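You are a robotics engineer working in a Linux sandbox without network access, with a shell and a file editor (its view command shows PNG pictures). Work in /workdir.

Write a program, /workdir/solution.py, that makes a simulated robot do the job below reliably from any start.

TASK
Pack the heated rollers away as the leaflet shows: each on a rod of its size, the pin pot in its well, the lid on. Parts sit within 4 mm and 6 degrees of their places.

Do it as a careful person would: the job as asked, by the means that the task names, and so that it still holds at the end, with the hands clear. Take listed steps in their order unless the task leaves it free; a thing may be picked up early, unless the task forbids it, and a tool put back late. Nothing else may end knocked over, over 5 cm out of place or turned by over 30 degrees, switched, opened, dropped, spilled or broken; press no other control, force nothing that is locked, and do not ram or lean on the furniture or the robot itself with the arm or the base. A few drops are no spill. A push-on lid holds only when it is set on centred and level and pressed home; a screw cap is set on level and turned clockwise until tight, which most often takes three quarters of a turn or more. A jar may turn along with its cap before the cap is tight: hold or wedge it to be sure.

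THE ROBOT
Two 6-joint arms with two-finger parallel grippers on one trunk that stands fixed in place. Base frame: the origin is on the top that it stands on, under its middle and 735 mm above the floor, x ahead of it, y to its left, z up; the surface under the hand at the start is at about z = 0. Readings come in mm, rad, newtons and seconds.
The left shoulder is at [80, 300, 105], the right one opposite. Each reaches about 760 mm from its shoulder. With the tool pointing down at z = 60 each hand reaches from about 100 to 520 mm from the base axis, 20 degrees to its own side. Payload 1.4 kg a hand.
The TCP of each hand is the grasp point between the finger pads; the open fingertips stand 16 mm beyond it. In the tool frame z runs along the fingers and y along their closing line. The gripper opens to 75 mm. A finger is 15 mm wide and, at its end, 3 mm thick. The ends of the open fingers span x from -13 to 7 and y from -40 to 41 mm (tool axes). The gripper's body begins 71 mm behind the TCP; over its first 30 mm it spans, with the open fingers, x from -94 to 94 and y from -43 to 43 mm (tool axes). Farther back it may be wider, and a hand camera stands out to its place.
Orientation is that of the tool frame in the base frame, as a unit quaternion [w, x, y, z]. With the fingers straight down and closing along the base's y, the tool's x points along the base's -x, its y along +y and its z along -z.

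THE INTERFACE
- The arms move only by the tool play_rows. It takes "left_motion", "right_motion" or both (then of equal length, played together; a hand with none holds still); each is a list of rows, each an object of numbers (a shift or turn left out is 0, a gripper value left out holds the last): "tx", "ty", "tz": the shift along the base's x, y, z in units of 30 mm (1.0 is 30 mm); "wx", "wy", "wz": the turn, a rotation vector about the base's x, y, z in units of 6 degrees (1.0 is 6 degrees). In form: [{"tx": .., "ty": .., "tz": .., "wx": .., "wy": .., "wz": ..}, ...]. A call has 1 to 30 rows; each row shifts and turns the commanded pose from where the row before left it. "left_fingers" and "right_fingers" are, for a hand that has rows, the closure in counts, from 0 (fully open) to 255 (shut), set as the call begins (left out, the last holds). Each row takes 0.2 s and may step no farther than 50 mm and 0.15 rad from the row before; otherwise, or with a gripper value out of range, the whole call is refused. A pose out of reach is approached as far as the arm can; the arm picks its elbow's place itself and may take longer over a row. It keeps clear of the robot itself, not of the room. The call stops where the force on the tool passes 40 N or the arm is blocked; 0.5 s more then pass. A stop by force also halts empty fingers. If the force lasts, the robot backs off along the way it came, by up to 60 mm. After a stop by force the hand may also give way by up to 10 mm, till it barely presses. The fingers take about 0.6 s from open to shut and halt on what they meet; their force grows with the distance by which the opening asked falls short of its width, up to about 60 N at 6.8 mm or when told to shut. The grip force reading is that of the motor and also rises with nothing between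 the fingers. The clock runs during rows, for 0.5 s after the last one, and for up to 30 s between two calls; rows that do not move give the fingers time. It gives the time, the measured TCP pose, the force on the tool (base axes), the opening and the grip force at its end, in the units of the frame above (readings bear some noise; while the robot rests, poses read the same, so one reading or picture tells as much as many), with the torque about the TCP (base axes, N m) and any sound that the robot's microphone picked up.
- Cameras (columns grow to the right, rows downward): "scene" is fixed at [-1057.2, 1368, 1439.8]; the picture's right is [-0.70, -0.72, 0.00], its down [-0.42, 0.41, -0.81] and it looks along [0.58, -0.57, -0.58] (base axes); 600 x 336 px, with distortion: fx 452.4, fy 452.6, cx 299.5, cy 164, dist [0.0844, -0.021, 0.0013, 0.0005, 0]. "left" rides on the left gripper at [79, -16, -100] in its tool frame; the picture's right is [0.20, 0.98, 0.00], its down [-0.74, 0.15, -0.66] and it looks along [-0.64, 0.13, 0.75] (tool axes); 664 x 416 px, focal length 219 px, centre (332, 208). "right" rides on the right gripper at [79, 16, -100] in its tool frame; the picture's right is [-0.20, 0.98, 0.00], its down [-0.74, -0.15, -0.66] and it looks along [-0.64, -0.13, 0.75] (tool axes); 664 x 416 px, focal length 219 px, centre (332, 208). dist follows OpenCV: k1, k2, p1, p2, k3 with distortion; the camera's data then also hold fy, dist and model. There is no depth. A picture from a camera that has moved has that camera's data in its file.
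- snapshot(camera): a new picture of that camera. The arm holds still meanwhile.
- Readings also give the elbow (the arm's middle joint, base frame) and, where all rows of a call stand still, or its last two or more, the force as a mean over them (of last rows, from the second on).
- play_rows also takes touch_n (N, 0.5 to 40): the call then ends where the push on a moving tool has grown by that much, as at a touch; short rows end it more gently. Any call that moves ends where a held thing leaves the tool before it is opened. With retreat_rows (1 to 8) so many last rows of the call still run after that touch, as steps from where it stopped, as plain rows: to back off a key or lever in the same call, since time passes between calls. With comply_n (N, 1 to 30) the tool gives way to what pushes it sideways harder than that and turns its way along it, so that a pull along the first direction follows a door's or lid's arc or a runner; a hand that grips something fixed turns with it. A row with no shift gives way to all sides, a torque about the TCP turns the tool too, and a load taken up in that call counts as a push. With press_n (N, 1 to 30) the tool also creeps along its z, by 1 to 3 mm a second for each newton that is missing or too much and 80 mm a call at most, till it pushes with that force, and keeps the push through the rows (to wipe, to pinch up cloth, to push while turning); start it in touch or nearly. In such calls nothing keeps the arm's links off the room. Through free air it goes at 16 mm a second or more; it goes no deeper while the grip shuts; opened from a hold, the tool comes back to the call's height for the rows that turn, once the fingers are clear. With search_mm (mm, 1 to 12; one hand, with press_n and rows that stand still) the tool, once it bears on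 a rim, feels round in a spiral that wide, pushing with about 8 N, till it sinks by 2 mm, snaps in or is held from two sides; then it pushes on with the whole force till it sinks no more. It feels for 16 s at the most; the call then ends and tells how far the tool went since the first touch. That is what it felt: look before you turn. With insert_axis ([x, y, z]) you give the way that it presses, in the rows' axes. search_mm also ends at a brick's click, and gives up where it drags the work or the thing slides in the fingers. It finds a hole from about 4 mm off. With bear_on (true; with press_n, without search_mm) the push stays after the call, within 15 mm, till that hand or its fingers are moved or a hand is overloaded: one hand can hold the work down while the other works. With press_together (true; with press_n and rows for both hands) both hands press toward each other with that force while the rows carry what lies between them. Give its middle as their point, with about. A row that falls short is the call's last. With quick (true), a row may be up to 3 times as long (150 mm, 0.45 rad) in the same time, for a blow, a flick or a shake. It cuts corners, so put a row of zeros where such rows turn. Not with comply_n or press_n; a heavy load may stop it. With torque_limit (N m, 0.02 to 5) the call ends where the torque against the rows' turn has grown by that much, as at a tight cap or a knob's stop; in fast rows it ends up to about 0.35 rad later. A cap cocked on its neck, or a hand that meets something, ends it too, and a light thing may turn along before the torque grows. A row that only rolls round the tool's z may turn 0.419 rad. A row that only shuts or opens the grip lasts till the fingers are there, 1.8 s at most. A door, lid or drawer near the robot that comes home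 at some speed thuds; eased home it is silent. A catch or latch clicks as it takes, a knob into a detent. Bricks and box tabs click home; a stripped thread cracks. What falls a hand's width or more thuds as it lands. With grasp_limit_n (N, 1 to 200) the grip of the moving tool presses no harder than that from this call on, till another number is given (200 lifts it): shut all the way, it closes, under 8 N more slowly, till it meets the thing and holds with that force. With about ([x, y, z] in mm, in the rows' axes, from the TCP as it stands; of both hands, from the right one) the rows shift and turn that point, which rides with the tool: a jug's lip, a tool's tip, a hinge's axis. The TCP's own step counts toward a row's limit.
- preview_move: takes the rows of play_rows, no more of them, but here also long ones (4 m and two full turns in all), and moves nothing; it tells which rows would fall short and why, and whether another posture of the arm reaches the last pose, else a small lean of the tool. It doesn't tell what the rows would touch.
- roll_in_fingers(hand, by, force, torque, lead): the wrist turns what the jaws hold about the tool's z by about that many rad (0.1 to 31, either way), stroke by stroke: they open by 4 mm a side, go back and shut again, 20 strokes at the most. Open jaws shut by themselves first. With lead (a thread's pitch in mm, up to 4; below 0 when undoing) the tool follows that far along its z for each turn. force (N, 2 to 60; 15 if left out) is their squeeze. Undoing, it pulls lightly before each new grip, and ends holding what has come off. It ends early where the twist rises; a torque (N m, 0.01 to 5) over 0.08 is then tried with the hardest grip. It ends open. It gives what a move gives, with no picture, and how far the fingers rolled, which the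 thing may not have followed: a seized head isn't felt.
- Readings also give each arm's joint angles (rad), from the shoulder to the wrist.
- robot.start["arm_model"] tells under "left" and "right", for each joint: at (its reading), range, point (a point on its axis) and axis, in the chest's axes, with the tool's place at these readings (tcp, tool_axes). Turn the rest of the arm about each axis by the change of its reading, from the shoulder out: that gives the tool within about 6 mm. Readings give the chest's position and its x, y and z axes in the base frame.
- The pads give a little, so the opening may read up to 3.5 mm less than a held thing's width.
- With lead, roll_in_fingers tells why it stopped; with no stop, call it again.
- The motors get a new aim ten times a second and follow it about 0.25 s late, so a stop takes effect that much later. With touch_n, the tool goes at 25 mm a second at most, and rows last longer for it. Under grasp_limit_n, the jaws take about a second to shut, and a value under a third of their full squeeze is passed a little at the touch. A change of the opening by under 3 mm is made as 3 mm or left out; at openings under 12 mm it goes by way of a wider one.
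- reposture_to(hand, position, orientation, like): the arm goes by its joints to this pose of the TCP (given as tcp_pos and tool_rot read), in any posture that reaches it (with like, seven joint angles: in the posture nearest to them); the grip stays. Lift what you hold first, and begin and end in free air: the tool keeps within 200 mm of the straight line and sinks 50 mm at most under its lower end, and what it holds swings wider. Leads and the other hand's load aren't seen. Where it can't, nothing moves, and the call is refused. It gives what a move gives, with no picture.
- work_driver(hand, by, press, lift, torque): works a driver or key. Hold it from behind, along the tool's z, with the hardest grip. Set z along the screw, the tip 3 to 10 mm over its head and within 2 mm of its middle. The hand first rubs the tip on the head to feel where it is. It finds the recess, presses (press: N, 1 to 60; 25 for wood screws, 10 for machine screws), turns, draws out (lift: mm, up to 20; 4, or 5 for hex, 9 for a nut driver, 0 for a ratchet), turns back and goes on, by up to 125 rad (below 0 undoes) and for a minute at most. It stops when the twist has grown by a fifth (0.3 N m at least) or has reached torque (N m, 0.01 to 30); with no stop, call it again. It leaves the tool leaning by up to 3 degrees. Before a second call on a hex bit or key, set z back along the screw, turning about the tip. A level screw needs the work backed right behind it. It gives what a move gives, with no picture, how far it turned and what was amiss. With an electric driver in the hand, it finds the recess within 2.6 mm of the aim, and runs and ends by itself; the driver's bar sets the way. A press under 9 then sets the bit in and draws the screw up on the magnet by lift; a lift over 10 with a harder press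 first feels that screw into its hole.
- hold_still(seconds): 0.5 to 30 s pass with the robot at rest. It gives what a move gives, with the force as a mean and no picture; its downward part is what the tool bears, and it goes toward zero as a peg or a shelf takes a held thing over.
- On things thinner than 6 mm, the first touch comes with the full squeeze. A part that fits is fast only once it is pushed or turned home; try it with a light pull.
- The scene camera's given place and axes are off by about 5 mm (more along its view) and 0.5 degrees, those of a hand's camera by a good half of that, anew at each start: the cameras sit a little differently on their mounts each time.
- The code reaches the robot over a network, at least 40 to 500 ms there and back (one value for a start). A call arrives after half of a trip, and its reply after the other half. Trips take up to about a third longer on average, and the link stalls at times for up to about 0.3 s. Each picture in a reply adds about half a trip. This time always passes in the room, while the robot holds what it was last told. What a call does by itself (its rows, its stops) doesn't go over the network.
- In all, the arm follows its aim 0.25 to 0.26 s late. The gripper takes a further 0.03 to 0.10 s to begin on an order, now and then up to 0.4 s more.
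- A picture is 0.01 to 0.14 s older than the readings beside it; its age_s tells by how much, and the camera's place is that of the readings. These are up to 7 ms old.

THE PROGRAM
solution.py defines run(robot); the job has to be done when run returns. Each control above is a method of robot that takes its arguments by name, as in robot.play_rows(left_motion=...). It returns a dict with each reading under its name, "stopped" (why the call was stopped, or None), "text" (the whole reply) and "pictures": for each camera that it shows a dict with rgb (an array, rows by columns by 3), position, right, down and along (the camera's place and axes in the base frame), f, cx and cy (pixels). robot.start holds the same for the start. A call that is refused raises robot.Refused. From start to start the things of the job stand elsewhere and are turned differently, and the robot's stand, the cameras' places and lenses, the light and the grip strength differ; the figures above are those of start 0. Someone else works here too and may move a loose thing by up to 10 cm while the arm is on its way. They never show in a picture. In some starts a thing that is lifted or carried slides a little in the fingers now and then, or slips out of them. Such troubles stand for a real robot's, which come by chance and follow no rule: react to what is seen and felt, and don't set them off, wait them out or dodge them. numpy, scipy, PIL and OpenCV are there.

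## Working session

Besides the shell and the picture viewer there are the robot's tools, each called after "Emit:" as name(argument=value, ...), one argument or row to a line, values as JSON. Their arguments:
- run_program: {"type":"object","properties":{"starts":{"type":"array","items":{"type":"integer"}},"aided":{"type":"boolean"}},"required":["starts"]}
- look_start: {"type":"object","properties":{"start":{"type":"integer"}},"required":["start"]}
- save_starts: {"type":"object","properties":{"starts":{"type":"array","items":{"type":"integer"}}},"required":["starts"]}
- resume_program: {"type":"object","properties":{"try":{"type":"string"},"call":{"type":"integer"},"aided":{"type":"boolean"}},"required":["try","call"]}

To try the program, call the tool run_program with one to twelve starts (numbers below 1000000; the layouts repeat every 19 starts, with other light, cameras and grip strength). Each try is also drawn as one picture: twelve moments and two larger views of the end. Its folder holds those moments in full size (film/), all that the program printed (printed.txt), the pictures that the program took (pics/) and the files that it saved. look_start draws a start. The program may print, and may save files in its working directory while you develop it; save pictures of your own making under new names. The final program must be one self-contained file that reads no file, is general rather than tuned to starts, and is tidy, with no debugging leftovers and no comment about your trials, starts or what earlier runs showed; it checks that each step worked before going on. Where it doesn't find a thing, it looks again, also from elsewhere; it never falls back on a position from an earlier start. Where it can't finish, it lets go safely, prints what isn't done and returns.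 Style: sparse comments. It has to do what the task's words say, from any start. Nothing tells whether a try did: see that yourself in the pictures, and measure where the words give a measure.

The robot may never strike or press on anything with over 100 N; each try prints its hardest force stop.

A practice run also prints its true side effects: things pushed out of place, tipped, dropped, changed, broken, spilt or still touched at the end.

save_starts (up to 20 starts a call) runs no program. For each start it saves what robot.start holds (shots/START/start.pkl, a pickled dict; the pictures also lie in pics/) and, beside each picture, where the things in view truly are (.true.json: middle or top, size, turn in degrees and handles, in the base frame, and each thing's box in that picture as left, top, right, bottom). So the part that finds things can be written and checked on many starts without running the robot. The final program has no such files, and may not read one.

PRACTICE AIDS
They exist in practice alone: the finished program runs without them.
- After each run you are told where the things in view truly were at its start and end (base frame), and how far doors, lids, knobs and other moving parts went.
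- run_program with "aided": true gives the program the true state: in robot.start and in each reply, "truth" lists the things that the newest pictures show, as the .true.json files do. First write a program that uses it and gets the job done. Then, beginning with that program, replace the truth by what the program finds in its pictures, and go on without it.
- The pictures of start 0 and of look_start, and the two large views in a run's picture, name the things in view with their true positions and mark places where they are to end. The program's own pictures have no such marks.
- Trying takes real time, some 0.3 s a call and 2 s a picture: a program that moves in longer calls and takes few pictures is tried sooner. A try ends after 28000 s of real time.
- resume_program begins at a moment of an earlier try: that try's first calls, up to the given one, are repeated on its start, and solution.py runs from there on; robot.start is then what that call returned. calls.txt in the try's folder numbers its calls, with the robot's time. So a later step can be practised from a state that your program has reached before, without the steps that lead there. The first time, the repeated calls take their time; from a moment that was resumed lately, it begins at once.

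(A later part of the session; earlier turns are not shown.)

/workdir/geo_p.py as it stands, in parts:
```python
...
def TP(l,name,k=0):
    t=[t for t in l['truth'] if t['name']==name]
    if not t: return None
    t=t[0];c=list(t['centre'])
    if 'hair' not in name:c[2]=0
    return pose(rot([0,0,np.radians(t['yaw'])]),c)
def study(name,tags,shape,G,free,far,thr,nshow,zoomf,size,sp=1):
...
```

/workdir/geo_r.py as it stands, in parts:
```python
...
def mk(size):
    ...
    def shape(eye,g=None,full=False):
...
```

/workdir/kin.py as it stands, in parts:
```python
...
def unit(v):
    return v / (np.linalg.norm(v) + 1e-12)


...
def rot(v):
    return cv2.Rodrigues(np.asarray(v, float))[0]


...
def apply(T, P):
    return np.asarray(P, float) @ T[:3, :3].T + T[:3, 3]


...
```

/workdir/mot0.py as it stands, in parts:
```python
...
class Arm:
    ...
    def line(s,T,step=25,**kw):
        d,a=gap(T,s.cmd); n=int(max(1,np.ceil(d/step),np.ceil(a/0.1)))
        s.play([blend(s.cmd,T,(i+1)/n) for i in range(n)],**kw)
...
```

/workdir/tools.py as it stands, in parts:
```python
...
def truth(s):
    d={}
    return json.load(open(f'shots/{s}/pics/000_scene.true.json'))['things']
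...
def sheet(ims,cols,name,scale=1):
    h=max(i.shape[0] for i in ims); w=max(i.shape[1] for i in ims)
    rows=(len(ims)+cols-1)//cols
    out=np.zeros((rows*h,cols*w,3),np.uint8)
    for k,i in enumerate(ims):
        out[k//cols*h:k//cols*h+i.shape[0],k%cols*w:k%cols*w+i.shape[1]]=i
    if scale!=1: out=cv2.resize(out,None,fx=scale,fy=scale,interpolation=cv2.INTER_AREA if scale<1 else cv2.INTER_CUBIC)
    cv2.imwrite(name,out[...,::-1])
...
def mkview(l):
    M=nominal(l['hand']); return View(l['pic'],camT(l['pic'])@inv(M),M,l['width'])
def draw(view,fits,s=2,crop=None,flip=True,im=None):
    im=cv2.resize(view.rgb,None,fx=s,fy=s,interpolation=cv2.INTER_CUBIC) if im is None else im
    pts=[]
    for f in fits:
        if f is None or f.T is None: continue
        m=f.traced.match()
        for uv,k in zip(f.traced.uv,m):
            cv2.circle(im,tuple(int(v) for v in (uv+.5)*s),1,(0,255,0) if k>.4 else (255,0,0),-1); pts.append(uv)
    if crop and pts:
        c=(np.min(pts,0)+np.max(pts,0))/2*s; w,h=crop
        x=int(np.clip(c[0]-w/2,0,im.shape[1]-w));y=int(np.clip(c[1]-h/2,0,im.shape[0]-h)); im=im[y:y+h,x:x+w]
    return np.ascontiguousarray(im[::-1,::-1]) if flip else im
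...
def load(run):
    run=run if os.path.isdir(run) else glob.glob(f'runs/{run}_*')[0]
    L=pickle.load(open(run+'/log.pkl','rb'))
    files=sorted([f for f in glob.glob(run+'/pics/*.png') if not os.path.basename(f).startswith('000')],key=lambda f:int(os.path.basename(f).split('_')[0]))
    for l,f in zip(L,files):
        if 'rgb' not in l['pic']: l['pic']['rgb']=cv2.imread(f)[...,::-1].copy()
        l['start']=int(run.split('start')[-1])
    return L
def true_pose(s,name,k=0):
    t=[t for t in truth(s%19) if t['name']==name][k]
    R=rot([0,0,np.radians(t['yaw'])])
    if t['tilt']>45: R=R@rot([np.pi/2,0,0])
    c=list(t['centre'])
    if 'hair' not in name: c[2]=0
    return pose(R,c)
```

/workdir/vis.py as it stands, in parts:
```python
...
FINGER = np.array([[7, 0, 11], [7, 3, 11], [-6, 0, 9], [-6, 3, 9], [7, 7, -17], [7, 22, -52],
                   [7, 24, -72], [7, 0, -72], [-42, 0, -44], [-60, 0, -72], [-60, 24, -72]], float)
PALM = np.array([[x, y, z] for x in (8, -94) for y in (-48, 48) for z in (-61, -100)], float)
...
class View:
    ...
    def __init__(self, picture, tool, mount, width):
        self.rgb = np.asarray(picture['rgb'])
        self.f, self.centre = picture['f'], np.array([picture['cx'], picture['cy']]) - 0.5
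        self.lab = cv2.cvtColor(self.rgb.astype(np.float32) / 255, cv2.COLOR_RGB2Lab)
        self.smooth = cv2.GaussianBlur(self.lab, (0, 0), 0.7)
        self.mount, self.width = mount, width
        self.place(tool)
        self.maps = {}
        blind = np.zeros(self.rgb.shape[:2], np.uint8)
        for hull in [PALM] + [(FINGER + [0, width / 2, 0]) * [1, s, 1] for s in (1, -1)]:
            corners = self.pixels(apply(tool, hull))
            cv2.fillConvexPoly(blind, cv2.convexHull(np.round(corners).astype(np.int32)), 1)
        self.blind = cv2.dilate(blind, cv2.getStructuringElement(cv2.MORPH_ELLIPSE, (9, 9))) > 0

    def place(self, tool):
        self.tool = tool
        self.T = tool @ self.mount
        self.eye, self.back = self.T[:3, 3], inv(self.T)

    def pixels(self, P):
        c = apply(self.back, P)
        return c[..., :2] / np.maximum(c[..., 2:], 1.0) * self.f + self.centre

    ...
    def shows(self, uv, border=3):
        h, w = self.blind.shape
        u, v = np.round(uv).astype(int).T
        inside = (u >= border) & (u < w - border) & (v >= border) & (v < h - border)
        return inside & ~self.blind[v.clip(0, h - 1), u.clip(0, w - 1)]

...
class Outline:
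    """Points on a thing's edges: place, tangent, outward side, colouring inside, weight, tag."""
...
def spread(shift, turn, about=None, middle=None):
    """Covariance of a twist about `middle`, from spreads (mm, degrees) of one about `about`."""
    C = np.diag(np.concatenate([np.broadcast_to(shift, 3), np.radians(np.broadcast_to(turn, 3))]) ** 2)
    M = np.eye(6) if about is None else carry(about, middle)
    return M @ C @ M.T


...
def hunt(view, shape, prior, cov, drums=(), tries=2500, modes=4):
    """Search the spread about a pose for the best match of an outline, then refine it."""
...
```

```bash
cd /workdir; python - <<'E'
from tools import *
np.set_printoptions(suppress=True,linewidth=200)
for s in (0,1):
    r=pickle.load(open(f'runs/006_start{s}/rec.pkl','rb'))
    for k,x in enumerate(r[:50] if s==0 else r[50:100]):
        if k and x['tag']=='rand': d=np.sign(x['qc']-pq).astype(int)
        else: d=''
        pq=x['qc']
        if s==0 or k<14 or k>37: print(x['tag'],((x['qc']-x['q'])*1000).round(0).astype(int),(x['T'][:3,3]-x['cmd'][:3,3]).round(1),x['F'],d)
E
```

```text
at [-4  1  0 -8  5 -5] [-2.1  1.4  0. ] [2.1, 0.2, -0.2] 
still [-4  1  0 -4  5 -5] [-1.4  1.5  0. ] [-1.5, -0.4, -0.2] 
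ax0+1 [-1  3 -2 -5  4 -6] [-2.4  1.  -0.5] [-2.1, -0.2, -1.6] 
ax0+1 [-3  2 -3 -7  4 -8] [-2.9  1.3 -0.6] [-1.4, -1.6, -2.0] 
ax0+1 [-4  1 -2 -8  3 -9] [-3.   1.6 -0.8] [-1.5, -0.9, -1.8] 
ax0+1 [ -1   1  -3 -10   3  -8] [-2.8  0.4 -0.7] [-2.1, 0.5, -1.6] 
ax0+1 [ 0  0 -5 -4  2 -9] [-2.3  0.6 -1.9] [-1.4, 0.6, -1.5] 
ax0-1 [ 1 -2 -1 -3  3 -6] [-0.9  0.6 -1. ] [1.4, 0.4, 1.3] 
ax0-1 [ 3 -2  0 -1  3 -4] [-0.2  0.3 -0.4] [1.7, 0.5, 1.4] 
ax0-1 [ 2 -5  1  1  4 -3] [ 0.6  0.6 -0.5] [1.3, -0.6, 1.5] 
ax0-1 [ 2 -1  0  3  4 -1] [ 0.6  0.4 -0.3] [2.5, -0.7, 1.2] 
ax0-1 [ 1 -1  0  4  5  0] [0.9 0.8 0.1] [1.4, -0.5, 1.8] 
ax0-1 [ 2 -1  1  5  5  2] [1.6 0.9 0.8] [1.8, -0.3, 0.9] 
ax0-1 [-1 -1  2  7  6  3] [1.8 1.6 0.2] [1.2, -0.5, 1.6] 
ax1+1 [3 0 1 7 8 8] [1.6 0.7 0.4] [1.1, -0.9, -1.5] 
ax1+1 [ 4  1  0  6 10 11] [1.2 0.2 0.4] [-0.5, -2.5, -1.0] 
ax1+1 [ 3  3 -1  6  8 13] [0.7 0.4 0.3] [0.7, -0.4, 1.3] 
ax1+1 [-1  2 -2  5  9 10] [0.3 0.8 0. ] [-0.8, -1.2, 1.0] 
ax1+1 [ 3  2 -3  5  8 12] [ 0.5  0.4 -0.2] [-1.2, -1.1, -1.3] 
ax1-1 [-1  0 -2  5  6  5] [ 0.8  0.8 -0.2] [1.1, -0.1, -0.2] 
ax1-1 [-1 -1 -1  6  5 -1] [ 1.   1.  -0.2] [-0.1, 0.6, -0.7] 
ax1-1 [-3 -3  0  6  3 -7] [ 1.2  1.5 -0.1] [0.5, 1.1, 0.2] 
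ax1-1 [-3 -2  1  7  0 -9] [1.5 1.1 0. ] [2.1, 1.1, 1.6] 
ax1-1 [-3 -3  2  7 -2 -9] [1.8 0.8 0.1] [0.1, 0.5, -0.9] 
ax1-1 [-1 -1 -1  7 -4 -9] [ 1.4  0.1 -0.5] [0.6, 0.7, 0.7] 
ax1-1 [-1 -2 -1  8 -7 -8] [ 2.  -0.2 -0.5] [1.4, 0.1, 0.6] 
ax2+1 [ 1 -2 -2  9 -7 -7] [ 2.4 -0.6 -0.3] [-0.6, 0.4, -1.9] 
ax2+1 [-3  1 -3  8 -7 -7] [ 1.7 -0.3 -0.4] [0.1, -0.4, -2.0] 
ax2+1 [ 1  0 -3  9 -7 -7] [ 1.5 -0.7 -0.5] [-1.3, 0.7, -2.7] 
ax2+1 [ 1  0 -2  9 -7 -7] [ 1.9 -0.5 -0.1] [-1.0, -1.2, -2.3] 
ax2+1 [-1  1 -8 10 -7 -7] [ 1.2 -0.6 -1.5] [-0.7, -0.1, -2.2] 
ax2-1 [-3  0 -1  4 -7 -7] [0.8 0.1 0. ] [1.3, -0.2, 1.0] 
ax2-1 [-1  0  0 -1 -7 -7] [-0.3 -1.  -0.4] [2.0, 0.8, 1.4] 
ax2-1 [-3 -1  2 -7 -7 -7] [-1.2 -0.5  0.1] [1.5, 0.8, 1.1] 
ax2-1 [ -4  -2   5 -10  -7  -7] [-1.1 -0.4  0.5] [1.2, -0.1, 1.3] 
ax2-1 [ 1 -2  1 -8 -7 -7] [-1.2 -1.4 -0.3] [0.9, 1.5, 0.9] 
ax2-1 [-1 -3  3 -9 -7 -7] [-1.2 -1.   0.2] [0.9, 1.3, 1.4] 
ax2-1 [-1 -4  3 -8 -7 -7] [-0.7 -1.  -0.2] [1.0, 1.5, 1.9] 
rand [-10   4   0  13 -16 -19] [3.  0.6 0.9] [-0.3, 0.8, 1.5] [-1  1  1  1 -1 -1]
rand [ -2   3  -9  -4   7 -19] [-3.6  1.9 -2.1] [-1.4, -1.8, -2.6] [ 1  1 -1 -1  1 -1]
rand [-4 -1 -4 -6 12 10] [-2.8  1.7 -1.4] [-1.3, -0.6, -2.3] [-1  1 -1 -1  1  1]
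rand [-9 -2 -2 15  9  8] [ 3.2  3.3 -0.7] [2.0, 0.7, 1.5] [-1 -1  1  1  1  1]
rand [  1  -3  -9  17 -13 -14] [ 3.2 -1.5 -2.4] [0.3, -0.5, -1.0] [ 1 -1 -1  1 -1 -1]
rand [ -4   1  -6  -6 -13 -14] [-2.1 -1.1 -1.5] [1.1, 1.1, 1.1] [-1 -1  1 -1 -1 -1]
rand [  4  -1   0 -13  -8  16] [-2.2 -3.7 -0.4] [1.7, 0.1, 1.5] [ 1 -1  1 -1 -1  1]
rand [ -6  -5  -2 -15 -15  13] [-3.1 -2.5 -2.8] [0.0, 0.9, -1.9] [-1 -1 -1 -1 -1  1]
rand [  2   1  -6  17 -12  13] [ 3.4 -2.7 -0.7] [-1.4, 0.1, -2.0] [ 1  1 -1  1 -1  1]
rand [  2  -6   5 -15 -10  13] [-1.  -3.3 -0.9] [1.4, 0.0, 1.1] [ 1 -1  1 -1 -1  1]
rand [ -2   1  -4 -12 -14  14] [-2.2 -2.9 -2.1] [-1.2, 0.3, -2.4] [-1  1 -1 -1 -1  1]
rand [-5 -1  1 13  7 13] [2.4 2.3 1.1] [-1.2, 0.5, -2.1] [-1  1 -1  1  1  1]
at [-1  3 -2 -5 12 -5] [-3.1 -0.2  1. ] [-2.1, -3.4, -2.6] 
still [-1  3 -1 -5 11 -3] [-2.8 -0.3  1.1] [-3.0, -3.1, -2.4] 
ax0+1 [ 0  3 -1 -4  9 -5] [-2.7  0.1  0.6] [-1.9, -2.4, -1.8] 
ax0+1 [-1  5 -2 -2  8 -5] [-2.5  0.1  1. ] [-3.3, -2.4, -2.2] 
ax0+1 [-1  1  3 -1  7 -6] [-1.4  1.   1.5] [-2.9, -2.7, -1.6] 
ax0+1 [ 1  1  1  1  6 -7] [-0.8  0.6  1. ] [-1.3, -1.1, -0.8] 
ax0+1 [-2  1  0  3  4 -8] [-1.   1.3  0.8] [-2.3, -2.1, -1.7] 
ax0-1 [ 1 -2  6  1  6 -5] [0.4 1.3 0.9] [0.4, 0.9, 0.4] 
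ax0-1 [ 3 -6  7 -1  7 -3] [ 0.6  1.3 -0.1] [1.0, 1.6, 1.7] 
ax0-1 [ 2 -9  7 -2  8  0] [ 0.8  1.  -1.4] [2.1, 3.5, 2.1] 
ax0-1 [ 3 -9  4 -4  9  2] [ 0.5  0.5 -2.2] [3.2, 3.1, 2.4] 
ax0-1 [  3 -11   8  -5  11   5] [ 0.2  0.7 -1.5] [3.4, 3.4, 2.1] 
ax0-1 [ 2 -9  7 -7 12  8] [-0.6  0.4 -2.3] [3.2, 2.5, 1.8] 
ax0-1 [ 2 -8  7 -8 12  8] [-0.9  0.3 -2. ] [2.6, 2.4, 1.8] 
rand [ -1 -10   8   8  14 -13] [-0.   5.1 -0.4] [1.6, 2.1, 0.4] [-1 -1  1  1  1 -1]
rand [ 0 -5  0 11 17  6] [ 0.4  3.3 -1.1] [-0.5, -0.2, -2.4] [-1 -1 -1  1  1  1]
rand [ -2   2   5 -17 -11  12] [-1.2 -3.5  1.4] [0.1, 0.9, 0.8] [-1  1  1 -1 -1  1]
rand [ 2  2  3  9 15 11] [0.7 3.2 2.7] [-0.3, -1.0, -0.4] [1 1 1 1 1 1]
rand [ -2  -6   2  13 -11   9] [ 3.2  1.2 -1. ] [2.4, 3.3, 1.3] [-1 -1  1  1 -1  1]
rand [  5   4   2 -15  19  15] [-3.1 -1.7  1.9] [0.0, -0.4, 0.7] [ 1  1  1 -1  1  1]
rand [ -1  -3  -5 -10  -9   9] [-1.  -3.3 -3.6] [0.0, 0.4, -2.3] [-1 -1 -1 -1 -1  1]
rand [ -1   4   0   8 -11 -12] [1.8 0.7 2. ] [-1.9, -1.4, -1.2] [ 1  1  1  1 -1 -1]
rand [  3  -8   9 -19  19  11] [-2.8 -1.1 -1.1] [1.7, 2.6, 1.5] [ 1 -1  1 -1  1  1]
rand [ -1   6  -5  13  17 -10] [-1.2  4.1  1.7] [-2.8, -2.4, -2.2] [-1  1 -1  1  1 -1]
rand [-2 -5  4 11 14  9] [ 0.7  4.4 -0.3] [2.1, 2.2, 1.9] [-1 -1  1  1  1  1]
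rand [  1   2   5 -15  -9 -13] [-0.5 -2.8  2.2] [-0.7, 0.3, 0.2] [ 1  1  1 -1 -1 -1]
```

```bash
cd /workdir; cat > geo_l.py <<'E'
from geo_p import *
LF=dict(w=210,y0=-96.5,z0=0.,y1=-20,z1=263)
def leaf(eye,g=None,full=False):
    g=LF if g is None else g;o=Outline()
    up=unit(np.array([0,76,263.]))
    for s in (1,-1):
        o.line([s*g['w'],g['y0'],g['z0']],[s*g['w'],g['y1'],g['z1']],[s,0,0],BRIGHT,7.77)
    o.line([-205,g['y0'],g['z0']],[205,g['y0'],g['z0']],-up,(.6,0,-.8,0),8)
    o.line([-205,g['y1'],g['z1']],[205,g['y1'],g['z1']],up,BRIGHT,8)
    return np.vstack(o.rows)
if __name__=='__main__':
    a=study('roller leaflet',['survey','heater'],leaf,LF,['y1','z1'],2000,.35,9,1,(664,416),sp=3)
    sheet(a,3,'v/a.png',0.8)
    for s in range(19): print([(t['size'],t['foot_top_z']) for t in truth(s) if t['name'] in('roller leaflet','roller heater')])
E
python geo_l.py | uniq
```

```text
{'w': 210.0, 'y0': -96.5, 'z0': 0.0, 'y1': 37.48, 'z1': 256.99} rms 0.364
{'w': 210.0, 'y0': -96.5, 'z0': 0.0, 'y1': 51.63, 'z1': 253.36} rms 0.25
roller leaflet 65 [0.52 0.76 0.82 0.91]
[([250.0, 148.0, 96.0], [0.0, 96.0]), ([420.0, 193.0, 265.0], [0.0, 265.0])]
```

View /workdir/v/a.png

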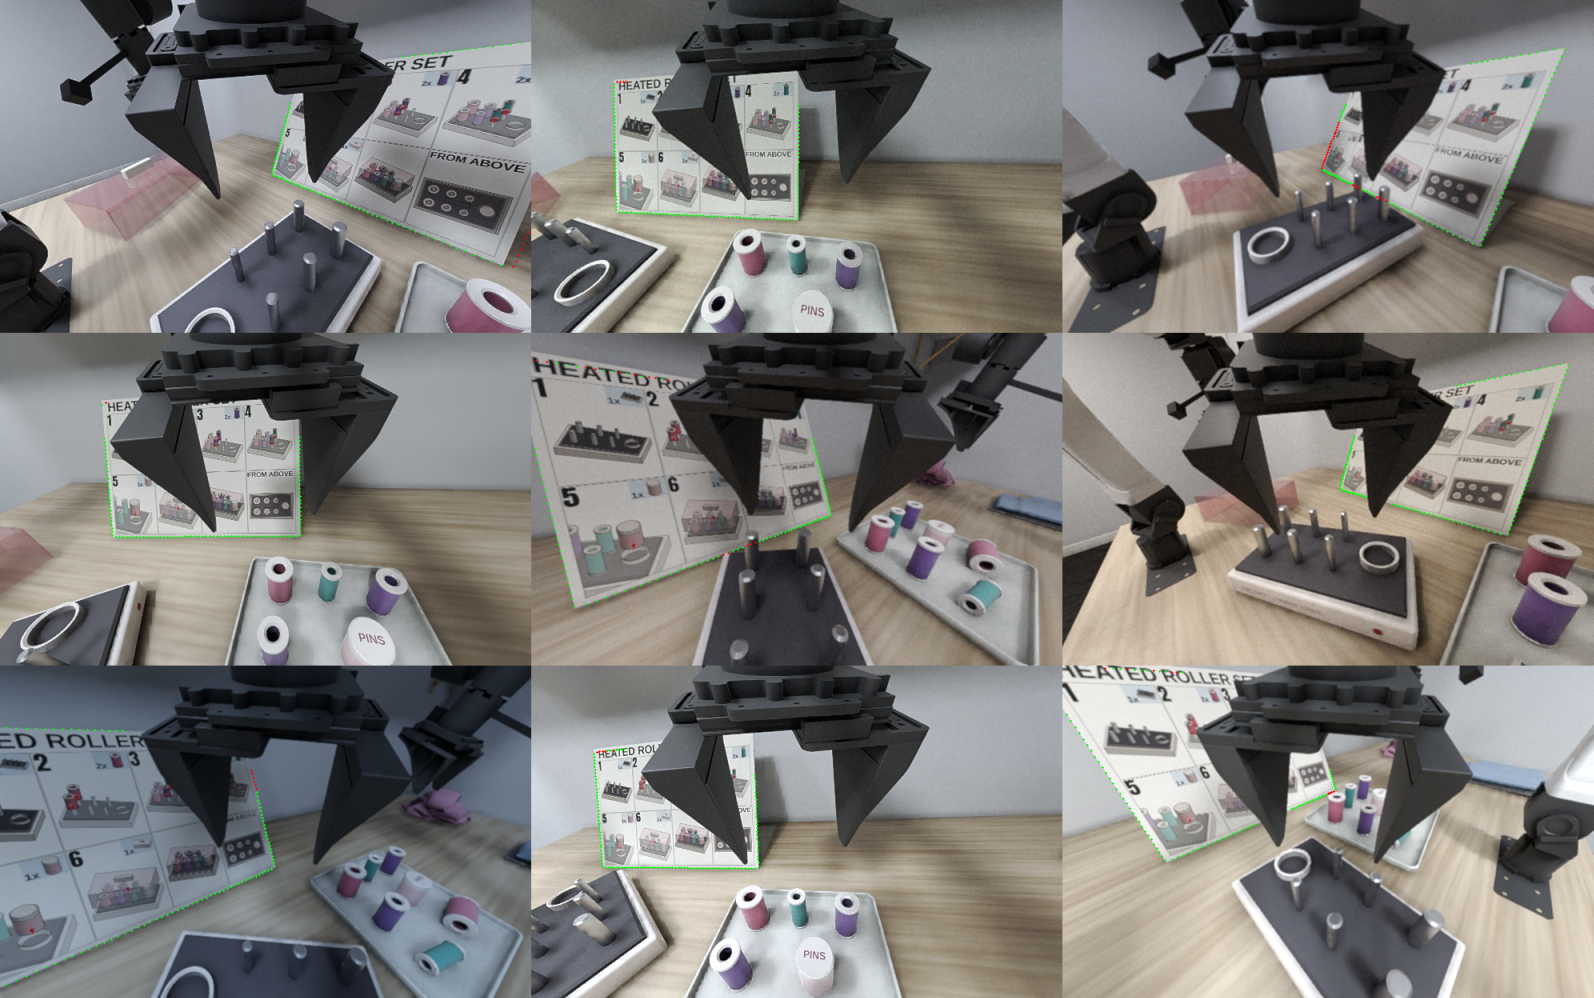

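```bash
cd /workdir; cat > col.py <<'E'
from geo_p import *
np.set_printoptions(suppress=True,linewidth=220,precision=2)
def med(v,P,T):
    uv=v.pixels(apply(T,P));ok=v.shows(uv)&(apply(v.back,apply(T,P))[:,2]>20)
    if ok.mean()<.4: return np.full(3,np.nan)
    u,w=uv[ok].astype(int).T; return np.median(v.rgb[w,u],0)
g=np.random.default_rng(0).uniform(-1,1,(300,3))
fmt=lambda c:'%4.0f %.2f %.2f'%(c[1],c[0]/c[1],c[2]/c[1])
seen={}
for l in logs:
    if l['tag'] not in('survey','tray','heater'):continue
    k=(l['start'],l['hand']);seen[k]=seen.get(k,0)+1
    if seen[k] not in (2,5) or l['start']>11: continue
    v=mkview(l);core=cv2.erode(v.blind.astype(np.uint8),np.ones((15,15)))>0
    px=v.rgb[core].astype(float);px=px[px[:,1]<=np.percentile(px[:,1],70)]
    rest=v.rgb[~v.blind].astype(float)
    out=[px.mean(0)]
    for n,P in(('roller tray',g*[100,100,0]+[0,0,4]),('roller heater',g*[100,50,0]+[0,0,42]),('roller leaflet',g[:,[0,1,1]]*[190,60,104]+[0,-22,128])):
        T=TP(l,n);out.append(med(v,P,T) if T is not None else np.full(3,np.nan))
    print(k[0],k[1][0],' | '.join(fmt(c) for c in out),'|',np.percentile(rest[:,1],[50,90,98]))
E
python col.py
```

```text
4 r   30 0.99 1.07 |  nan nan nan |  nan nan nan |  133 1.01 1.02 | [144. 188. 201.]
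4 r   41 0.97 1.09 |  146 0.99 1.04 |   72 0.99 1.17 |  nan nan nan | [148. 177. 209.]
4 l   40 0.97 1.12 |  145 0.97 1.07 |   66 0.95 1.20 |  177 0.98 1.04 | [145. 181. 192.]
4 l   47 0.96 1.12 |  160 0.97 1.06 |   82 0.96 1.20 |  180 1.00 1.05 | [161. 208. 222.]
0 l   28 0.99 0.99 |  132 1.01 1.00 |   52 0.98 1.06 |  nan nan nan | [125. 148. 164.]
0 l   25 1.02 0.94 |  149 0.98 0.99 |   55 0.96 1.05 |  140 1.01 0.98 | [132. 167. 175.]
0 r   36 0.96 1.00 |  174 0.98 1.01 |   86 0.97 1.07 |  188 0.98 0.97 | [137. 198. 219.]
0 r   32 0.97 0.99 |  nan nan nan |   75 0.96 1.07 |  nan nan nan | [131. 178. 203.]
1 l   33 0.97 1.06 |  135 1.00 1.05 |   54 1.00 1.15 |  145 1.01 1.02 | [130. 167. 190.]
1 l   25 0.99 1.04 |  133 0.97 1.04 |   54 0.98 1.17 |  118 0.99 1.01 | [131. 172. 183.]
1 r   35 1.01 1.04 |  135 0.99 1.04 |   63 1.02 1.13 |  175 1.01 1.00 | [121. 164. 189.]
1 r   32 1.02 1.03 |  110 1.01 1.04 |   60 0.99 1.11 |  nan nan nan | [126. 153. 176.]
10 l   41 0.96 1.04 |  152 0.97 1.02 |   71 0.96 1.13 |  167 1.00 0.99 | [149. 191. 216.]
10 l   38 0.97 1.02 |  163 0.98 1.01 |   68 0.96 1.12 |  165 0.99 0.99 | [157. 206. 215.]
10 r   36 0.91 1.11 |  nan nan nan |  nan nan nan |  176 0.95 1.03 | [125. 169. 191.]
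10 r   39 0.92 1.09 |  nan nan nan |   80 0.93 1.16 |  nan nan nan | [153. 198. 214.]
11 l   45 1.02 1.00 |  172 1.02 1.00 |   68 1.03 1.07 |  nan nan nan | [157. 188. 214.]
11 l   34 1.05 0.96 |  159 0.97 0.99 |   75 1.03 1.08 |  169 1.03 0.98 | [154. 196. 208.]
11 r   40 0.98 1.01 |  165 0.97 1.01 |  nan nan nan |  191 1.01 0.99 | [154. 188. 214.]
11 r   37 0.99 1.01 |  152 0.97 1.01 |  nan nan nan |  188 0.99 0.99 | [153. 190. 204.]
2 l   46 1.04 1.01 |  159 1.03 0.97 |   69 1.06 1.10 |  177 1.04 0.95 | [148. 182. 203.]
2 l   41 1.06 0.98 |  166 1.02 0.98 |   71 1.04 1.08 |  159 1.06 0.94 | [157. 196. 214.]
2 r   40 1.04 1.08 |  191 1.02 1.03 |   87 1.03 1.14 |  178 1.05 1.01 | [135. 192. 224.]
2 r   38 1.05 1.07 |  nan nan nan |   86 1.02 1.14 |  nan nan nan | [138. 185. 218.]
3 l   31 0.86 1.20 |  155 0.91 1.11 |   61 0.89 1.26 |  143 0.91 1.07 | [135. 170. 189.]
3 l   26 0.87 1.18 |  148 0.88 1.11 |  nan nan nan |  120 0.92 1.09 | [134. 159. 171.]
3 r   31 0.94 1.15 |  nan nan nan |  nan nan nan |  156 0.98 1.05 | [116. 173. 187.]
3 r   28 0.96 1.13 |  nan nan nan |  nan nan nan |  nan nan nan | [123. 170. 184.]
5 l   48 1.02 0.95 |  174 1.01 0.96 |   76 1.03 1.03 |  164 1.02 0.94 | [166. 190. 207.]
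5 l   41 1.05 0.92 |  173 1.00 0.96 |   74 1.02 1.03 |  169 1.04 0.93 | [165. 202. 212.]
5 r   47 0.98 1.01 |  203 0.98 1.02 |  100 0.99 1.08 |  216 1.00 1.01 | [162. 218. 240.]
5 r   41 1.00 1.00 |  nan nan nan |   96 0.98 1.08 |  nan nan nan | [158. 199. 223.]
7 l   39 1.04 1.05 |  165 1.03 1.02 |   56 1.04 1.13 |  nan nan nan | [146. 178. 200.]
7 l   32 1.07 1.02 |  163 1.01 1.01 |   62 1.05 1.13 |  121 1.06 1.00 | [146. 182. 201.]
7 r   37 0.97 1.10 |  134 0.98 1.06 |   77 0.97 1.17 |  170 0.97 1.03 | [124. 171. 190.]
7 r   40 0.97 1.09 |  124 1.02 1.06 |   82 0.98 1.17 |  182 0.98 1.03 | [136. 190. 204.]
9 l   53 0.99 1.01 |  173 0.97 1.00 |   74 1.00 1.09 |  nan nan nan | [171. 199. 226.]
9 l   40 1.01 0.98 |  155 0.95 0.99 |   78 0.99 1.10 |  184 1.01 0.99 | [170. 213. 223.]
9 r   42 0.99 1.00 |  158 0.99 0.98 |  nan nan nan |  169 1.01 0.97 | [147. 183. 198.]
9 r   40 0.99 0.99 |  144 0.98 0.99 |  nan nan nan |  nan nan nan | [146. 179. 194.]
```

```bash
cd /workdir; mkdir -p old; cp vis.py old/vis0.py; python - <<'E'
s=open('vis.py').read()
a=s.index("        self.rgb = np.asarray(picture['rgb'])");b=s.index("    def place(self, tool):")
s=s[:a]+'''        self.f, self.centre = picture['f'], np.array([picture['cx'], picture['cy']]) - 0.5
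        self.mount, self.width, self.maps = mount, width, {}
        self.place(tool)
        rgb = np.asarray(picture['rgb'], np.float32)
        hand = np.zeros(rgb.shape[:2], np.uint8)
        for hull in [PALM] + [(FINGER + [0, width / 2, 0]) * [1, s, 1] for s in (1, -1)]:
            corners = self.pixels(apply(tool, hull))
            cv2.fillConvexPoly(hand, cv2.convexHull(np.round(corners).astype(np.int32)), 1)
        self.blind = cv2.dilate(hand, cv2.getStructuringElement(cv2.MORPH_ELLIPSE, (9, 9))) > 0
        # The grey gripper gives the colour cast, the rest of the picture the exposure.
        grey = cv2.blur(rgb, (5, 5))[cv2.erode(hand, np.ones((9, 9))) > 0]
        grey = grey[grey[:, 1] <= np.percentile(grey[:, 1], 70)].mean(0)
        gain = grey[1] / grey * [1, 1, 1.05] * 0.74 / np.percentile(rgb[..., 1][~self.blind], 90)
        self.rgb = (rgb * gain.astype(np.float32)).clip(0, 1)
        self.smooth = cv2.GaussianBlur(cv2.cvtColor(self.rgb, cv2.COLOR_RGB2Lab), (0, 0), 0.7)

'''+s[b:]
open('vis.py','w').write(s)
s=open('tools.py').read()
s=s.replace("im=cv2.resize(view.rgb,None","im=cv2.resize((view.rgb*255).astype(np.uint8),None")
open('tools.py','w').write(s)
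E
cat > col.py <<'E'
from geo_p import *
import geo_r
np.set_printoptions(suppress=True,linewidth=220,precision=1)
S={}
def add(n,v,P):
    uv=v.pixels(P);ok=v.shows(uv)&(apply(v.back,P)[:,2]>20)
    if ok.sum()<5:return
    u,w=uv[ok].round().astype(int).T; c=v.smooth[w,u]
    S.setdefault(n,[]).append(np.percentile(c,[20,50,80],axis=0))
g=np.random.default_rng(0).uniform(-1,1,(300,3))
for l in logs:
    if l['tag'] not in('survey','tray','heater','lid'):continue
    v=mkview(l)
    for n,P in(('roller tray',g*[100,100,0]+[0,0,4]),('roller heater',g*[100,50,0]+[0,0,42]),('roller heater lid',g*[100,50,30]+[0,0,45]),('roller leaflet',g[:,[0,1,1]]*[190,60,104]+[0,-22,128])):
        T=TP(l,n)
        if T is not None and np.linalg.norm(T[:3,3]-v.eye)<(700 if 'leaf' in n else 450): add(n,v,apply(T,P))
    add('table',v,g*[150,60,0]+[300,-480,0]);add('table',v,g*[20,200,0]+[130,0,0])
    if l['tag']=='tray' or (l['tag']=='survey' and l['hand']=='right'):
        for n,sh in [('hair pin pot',pot)]+[(k+' hair roller',geo_r.mk(k)[1]) for k in geo_r.KEY]:
            T=true_pose(l['start'],n)
            if np.linalg.norm(T[:3,3]-v.eye)>330: continue
            f=hunt(v,sh,T,spread(6,2.5,v.tool[:3,3],T[:3,3])+spread(1,1),tries=800,modes=2)
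            if f.score>.45:
                e=unit((v.eye-f.T[:3,3])*[1,1,0]);R={'h':20,'l':17.5,'m':14.5,'s':11.5}[n[0]]
                P=np.array([f.T[:3,3]+rot([0,0,a])@e*R+[0,0,z*18-5] for a,z,_ in g[:60]]);add(n,v,P)
                if n[0]=='h': add('cap',v,apply(f.T,g*[13,13,0]+[0,0,27]))
for n,a in S.items():
    a=np.array(a);print(n,len(a),'\n   median: 2%',np.percentile(a[:,1],2,axis=0),'50%',np.median(a[:,1],0),'98%',np.percentile(a[:,1],98,axis=0),' lo',np.percentile(a[:,0],10,axis=0),'hi',np.percentile(a[:,2],90,axis=0))
E
python col.py
```

```text
roller heater 135 
   median: 2% [21.6  1.4 -8.1] 50% [30.8  2.1 -5.5] 98% [41.4  2.5 -3.3]  lo [19.3  1.2 -8.1] hi [43.   2.8 -2.4]
roller leaflet 165 
   median: 2% [53.6 -0.6 -6.8] 50% [69.8  1.  -1.5] 98% [80.1  2.2  4.8]  lo [42.2 -0.5 -6.3] hi [82.1  3.   3.1]
roller tray 119 
   median: 2% [42.3 -0.8 -9.2] 50% [62.7  0.6 -3.3] 98% [71.8  6.8  2.3]  lo [34.6 -1.  -9.1] hi [78.8 12.2  0.8]
table 171 
   median: 2% [33.   0.5 -6.3] 50% [60.   2.3  7.7] 98% [77.4  4.2 12.1]  lo [33.6  0.7 -6.6] hi [78.   4.4 10.6]
roller heater lid 53 
   median: 2% [54.7  5.8 -5.1] 50% [59.2  7.9 -1.4] 98% [69.  10.4  5.3]  lo [53.   3.1 -5.1] hi [67.2 11.3  4.8]
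hair pin pot 57 
   median: 2% [36.8  5.6 -6.6] 50% [54.7  8.  -1.7] 98% [71.4  9.5  1. ]  lo [38.9  5.4 -6.2] hi [72.6 10.   0.9]
cap 58 
   median: 2% [50.2  0.5 -8.3] 50% [72.5  2.  -3.3] 98% [88.9  3.2  0.6]  lo [46.8  0.4 -7.7] hi [84.9  7.6  0.4]
large hair roller 52 
   median: 2% [24.6 18.2 -5.5] 50% [36.2 21.3 -2. ] 98% [44.1 24.7 -0.6]  lo [24.1 14.4 -5.8] hi [52.2 26.5 -0.5]
medium hair roller 55 
   median: 2% [ 20.2  11.8 -24.4] 50% [ 28.2  14.7 -19.6] 98% [ 37.4  18.4 -15.5]  lo [ 20.5  10.5 -25.1] hi [ 40.5  18.9 -14. ]
small hair roller 53 
   median: 2% [ 17.  -13.9  -8.6] 50% [ 34.1 -11.9  -5.9] 98% [46.4 -8.  -4. ]  lo [ 19.6 -16.1  -8.7] hi [51.3 -7.4 -3.5]
```

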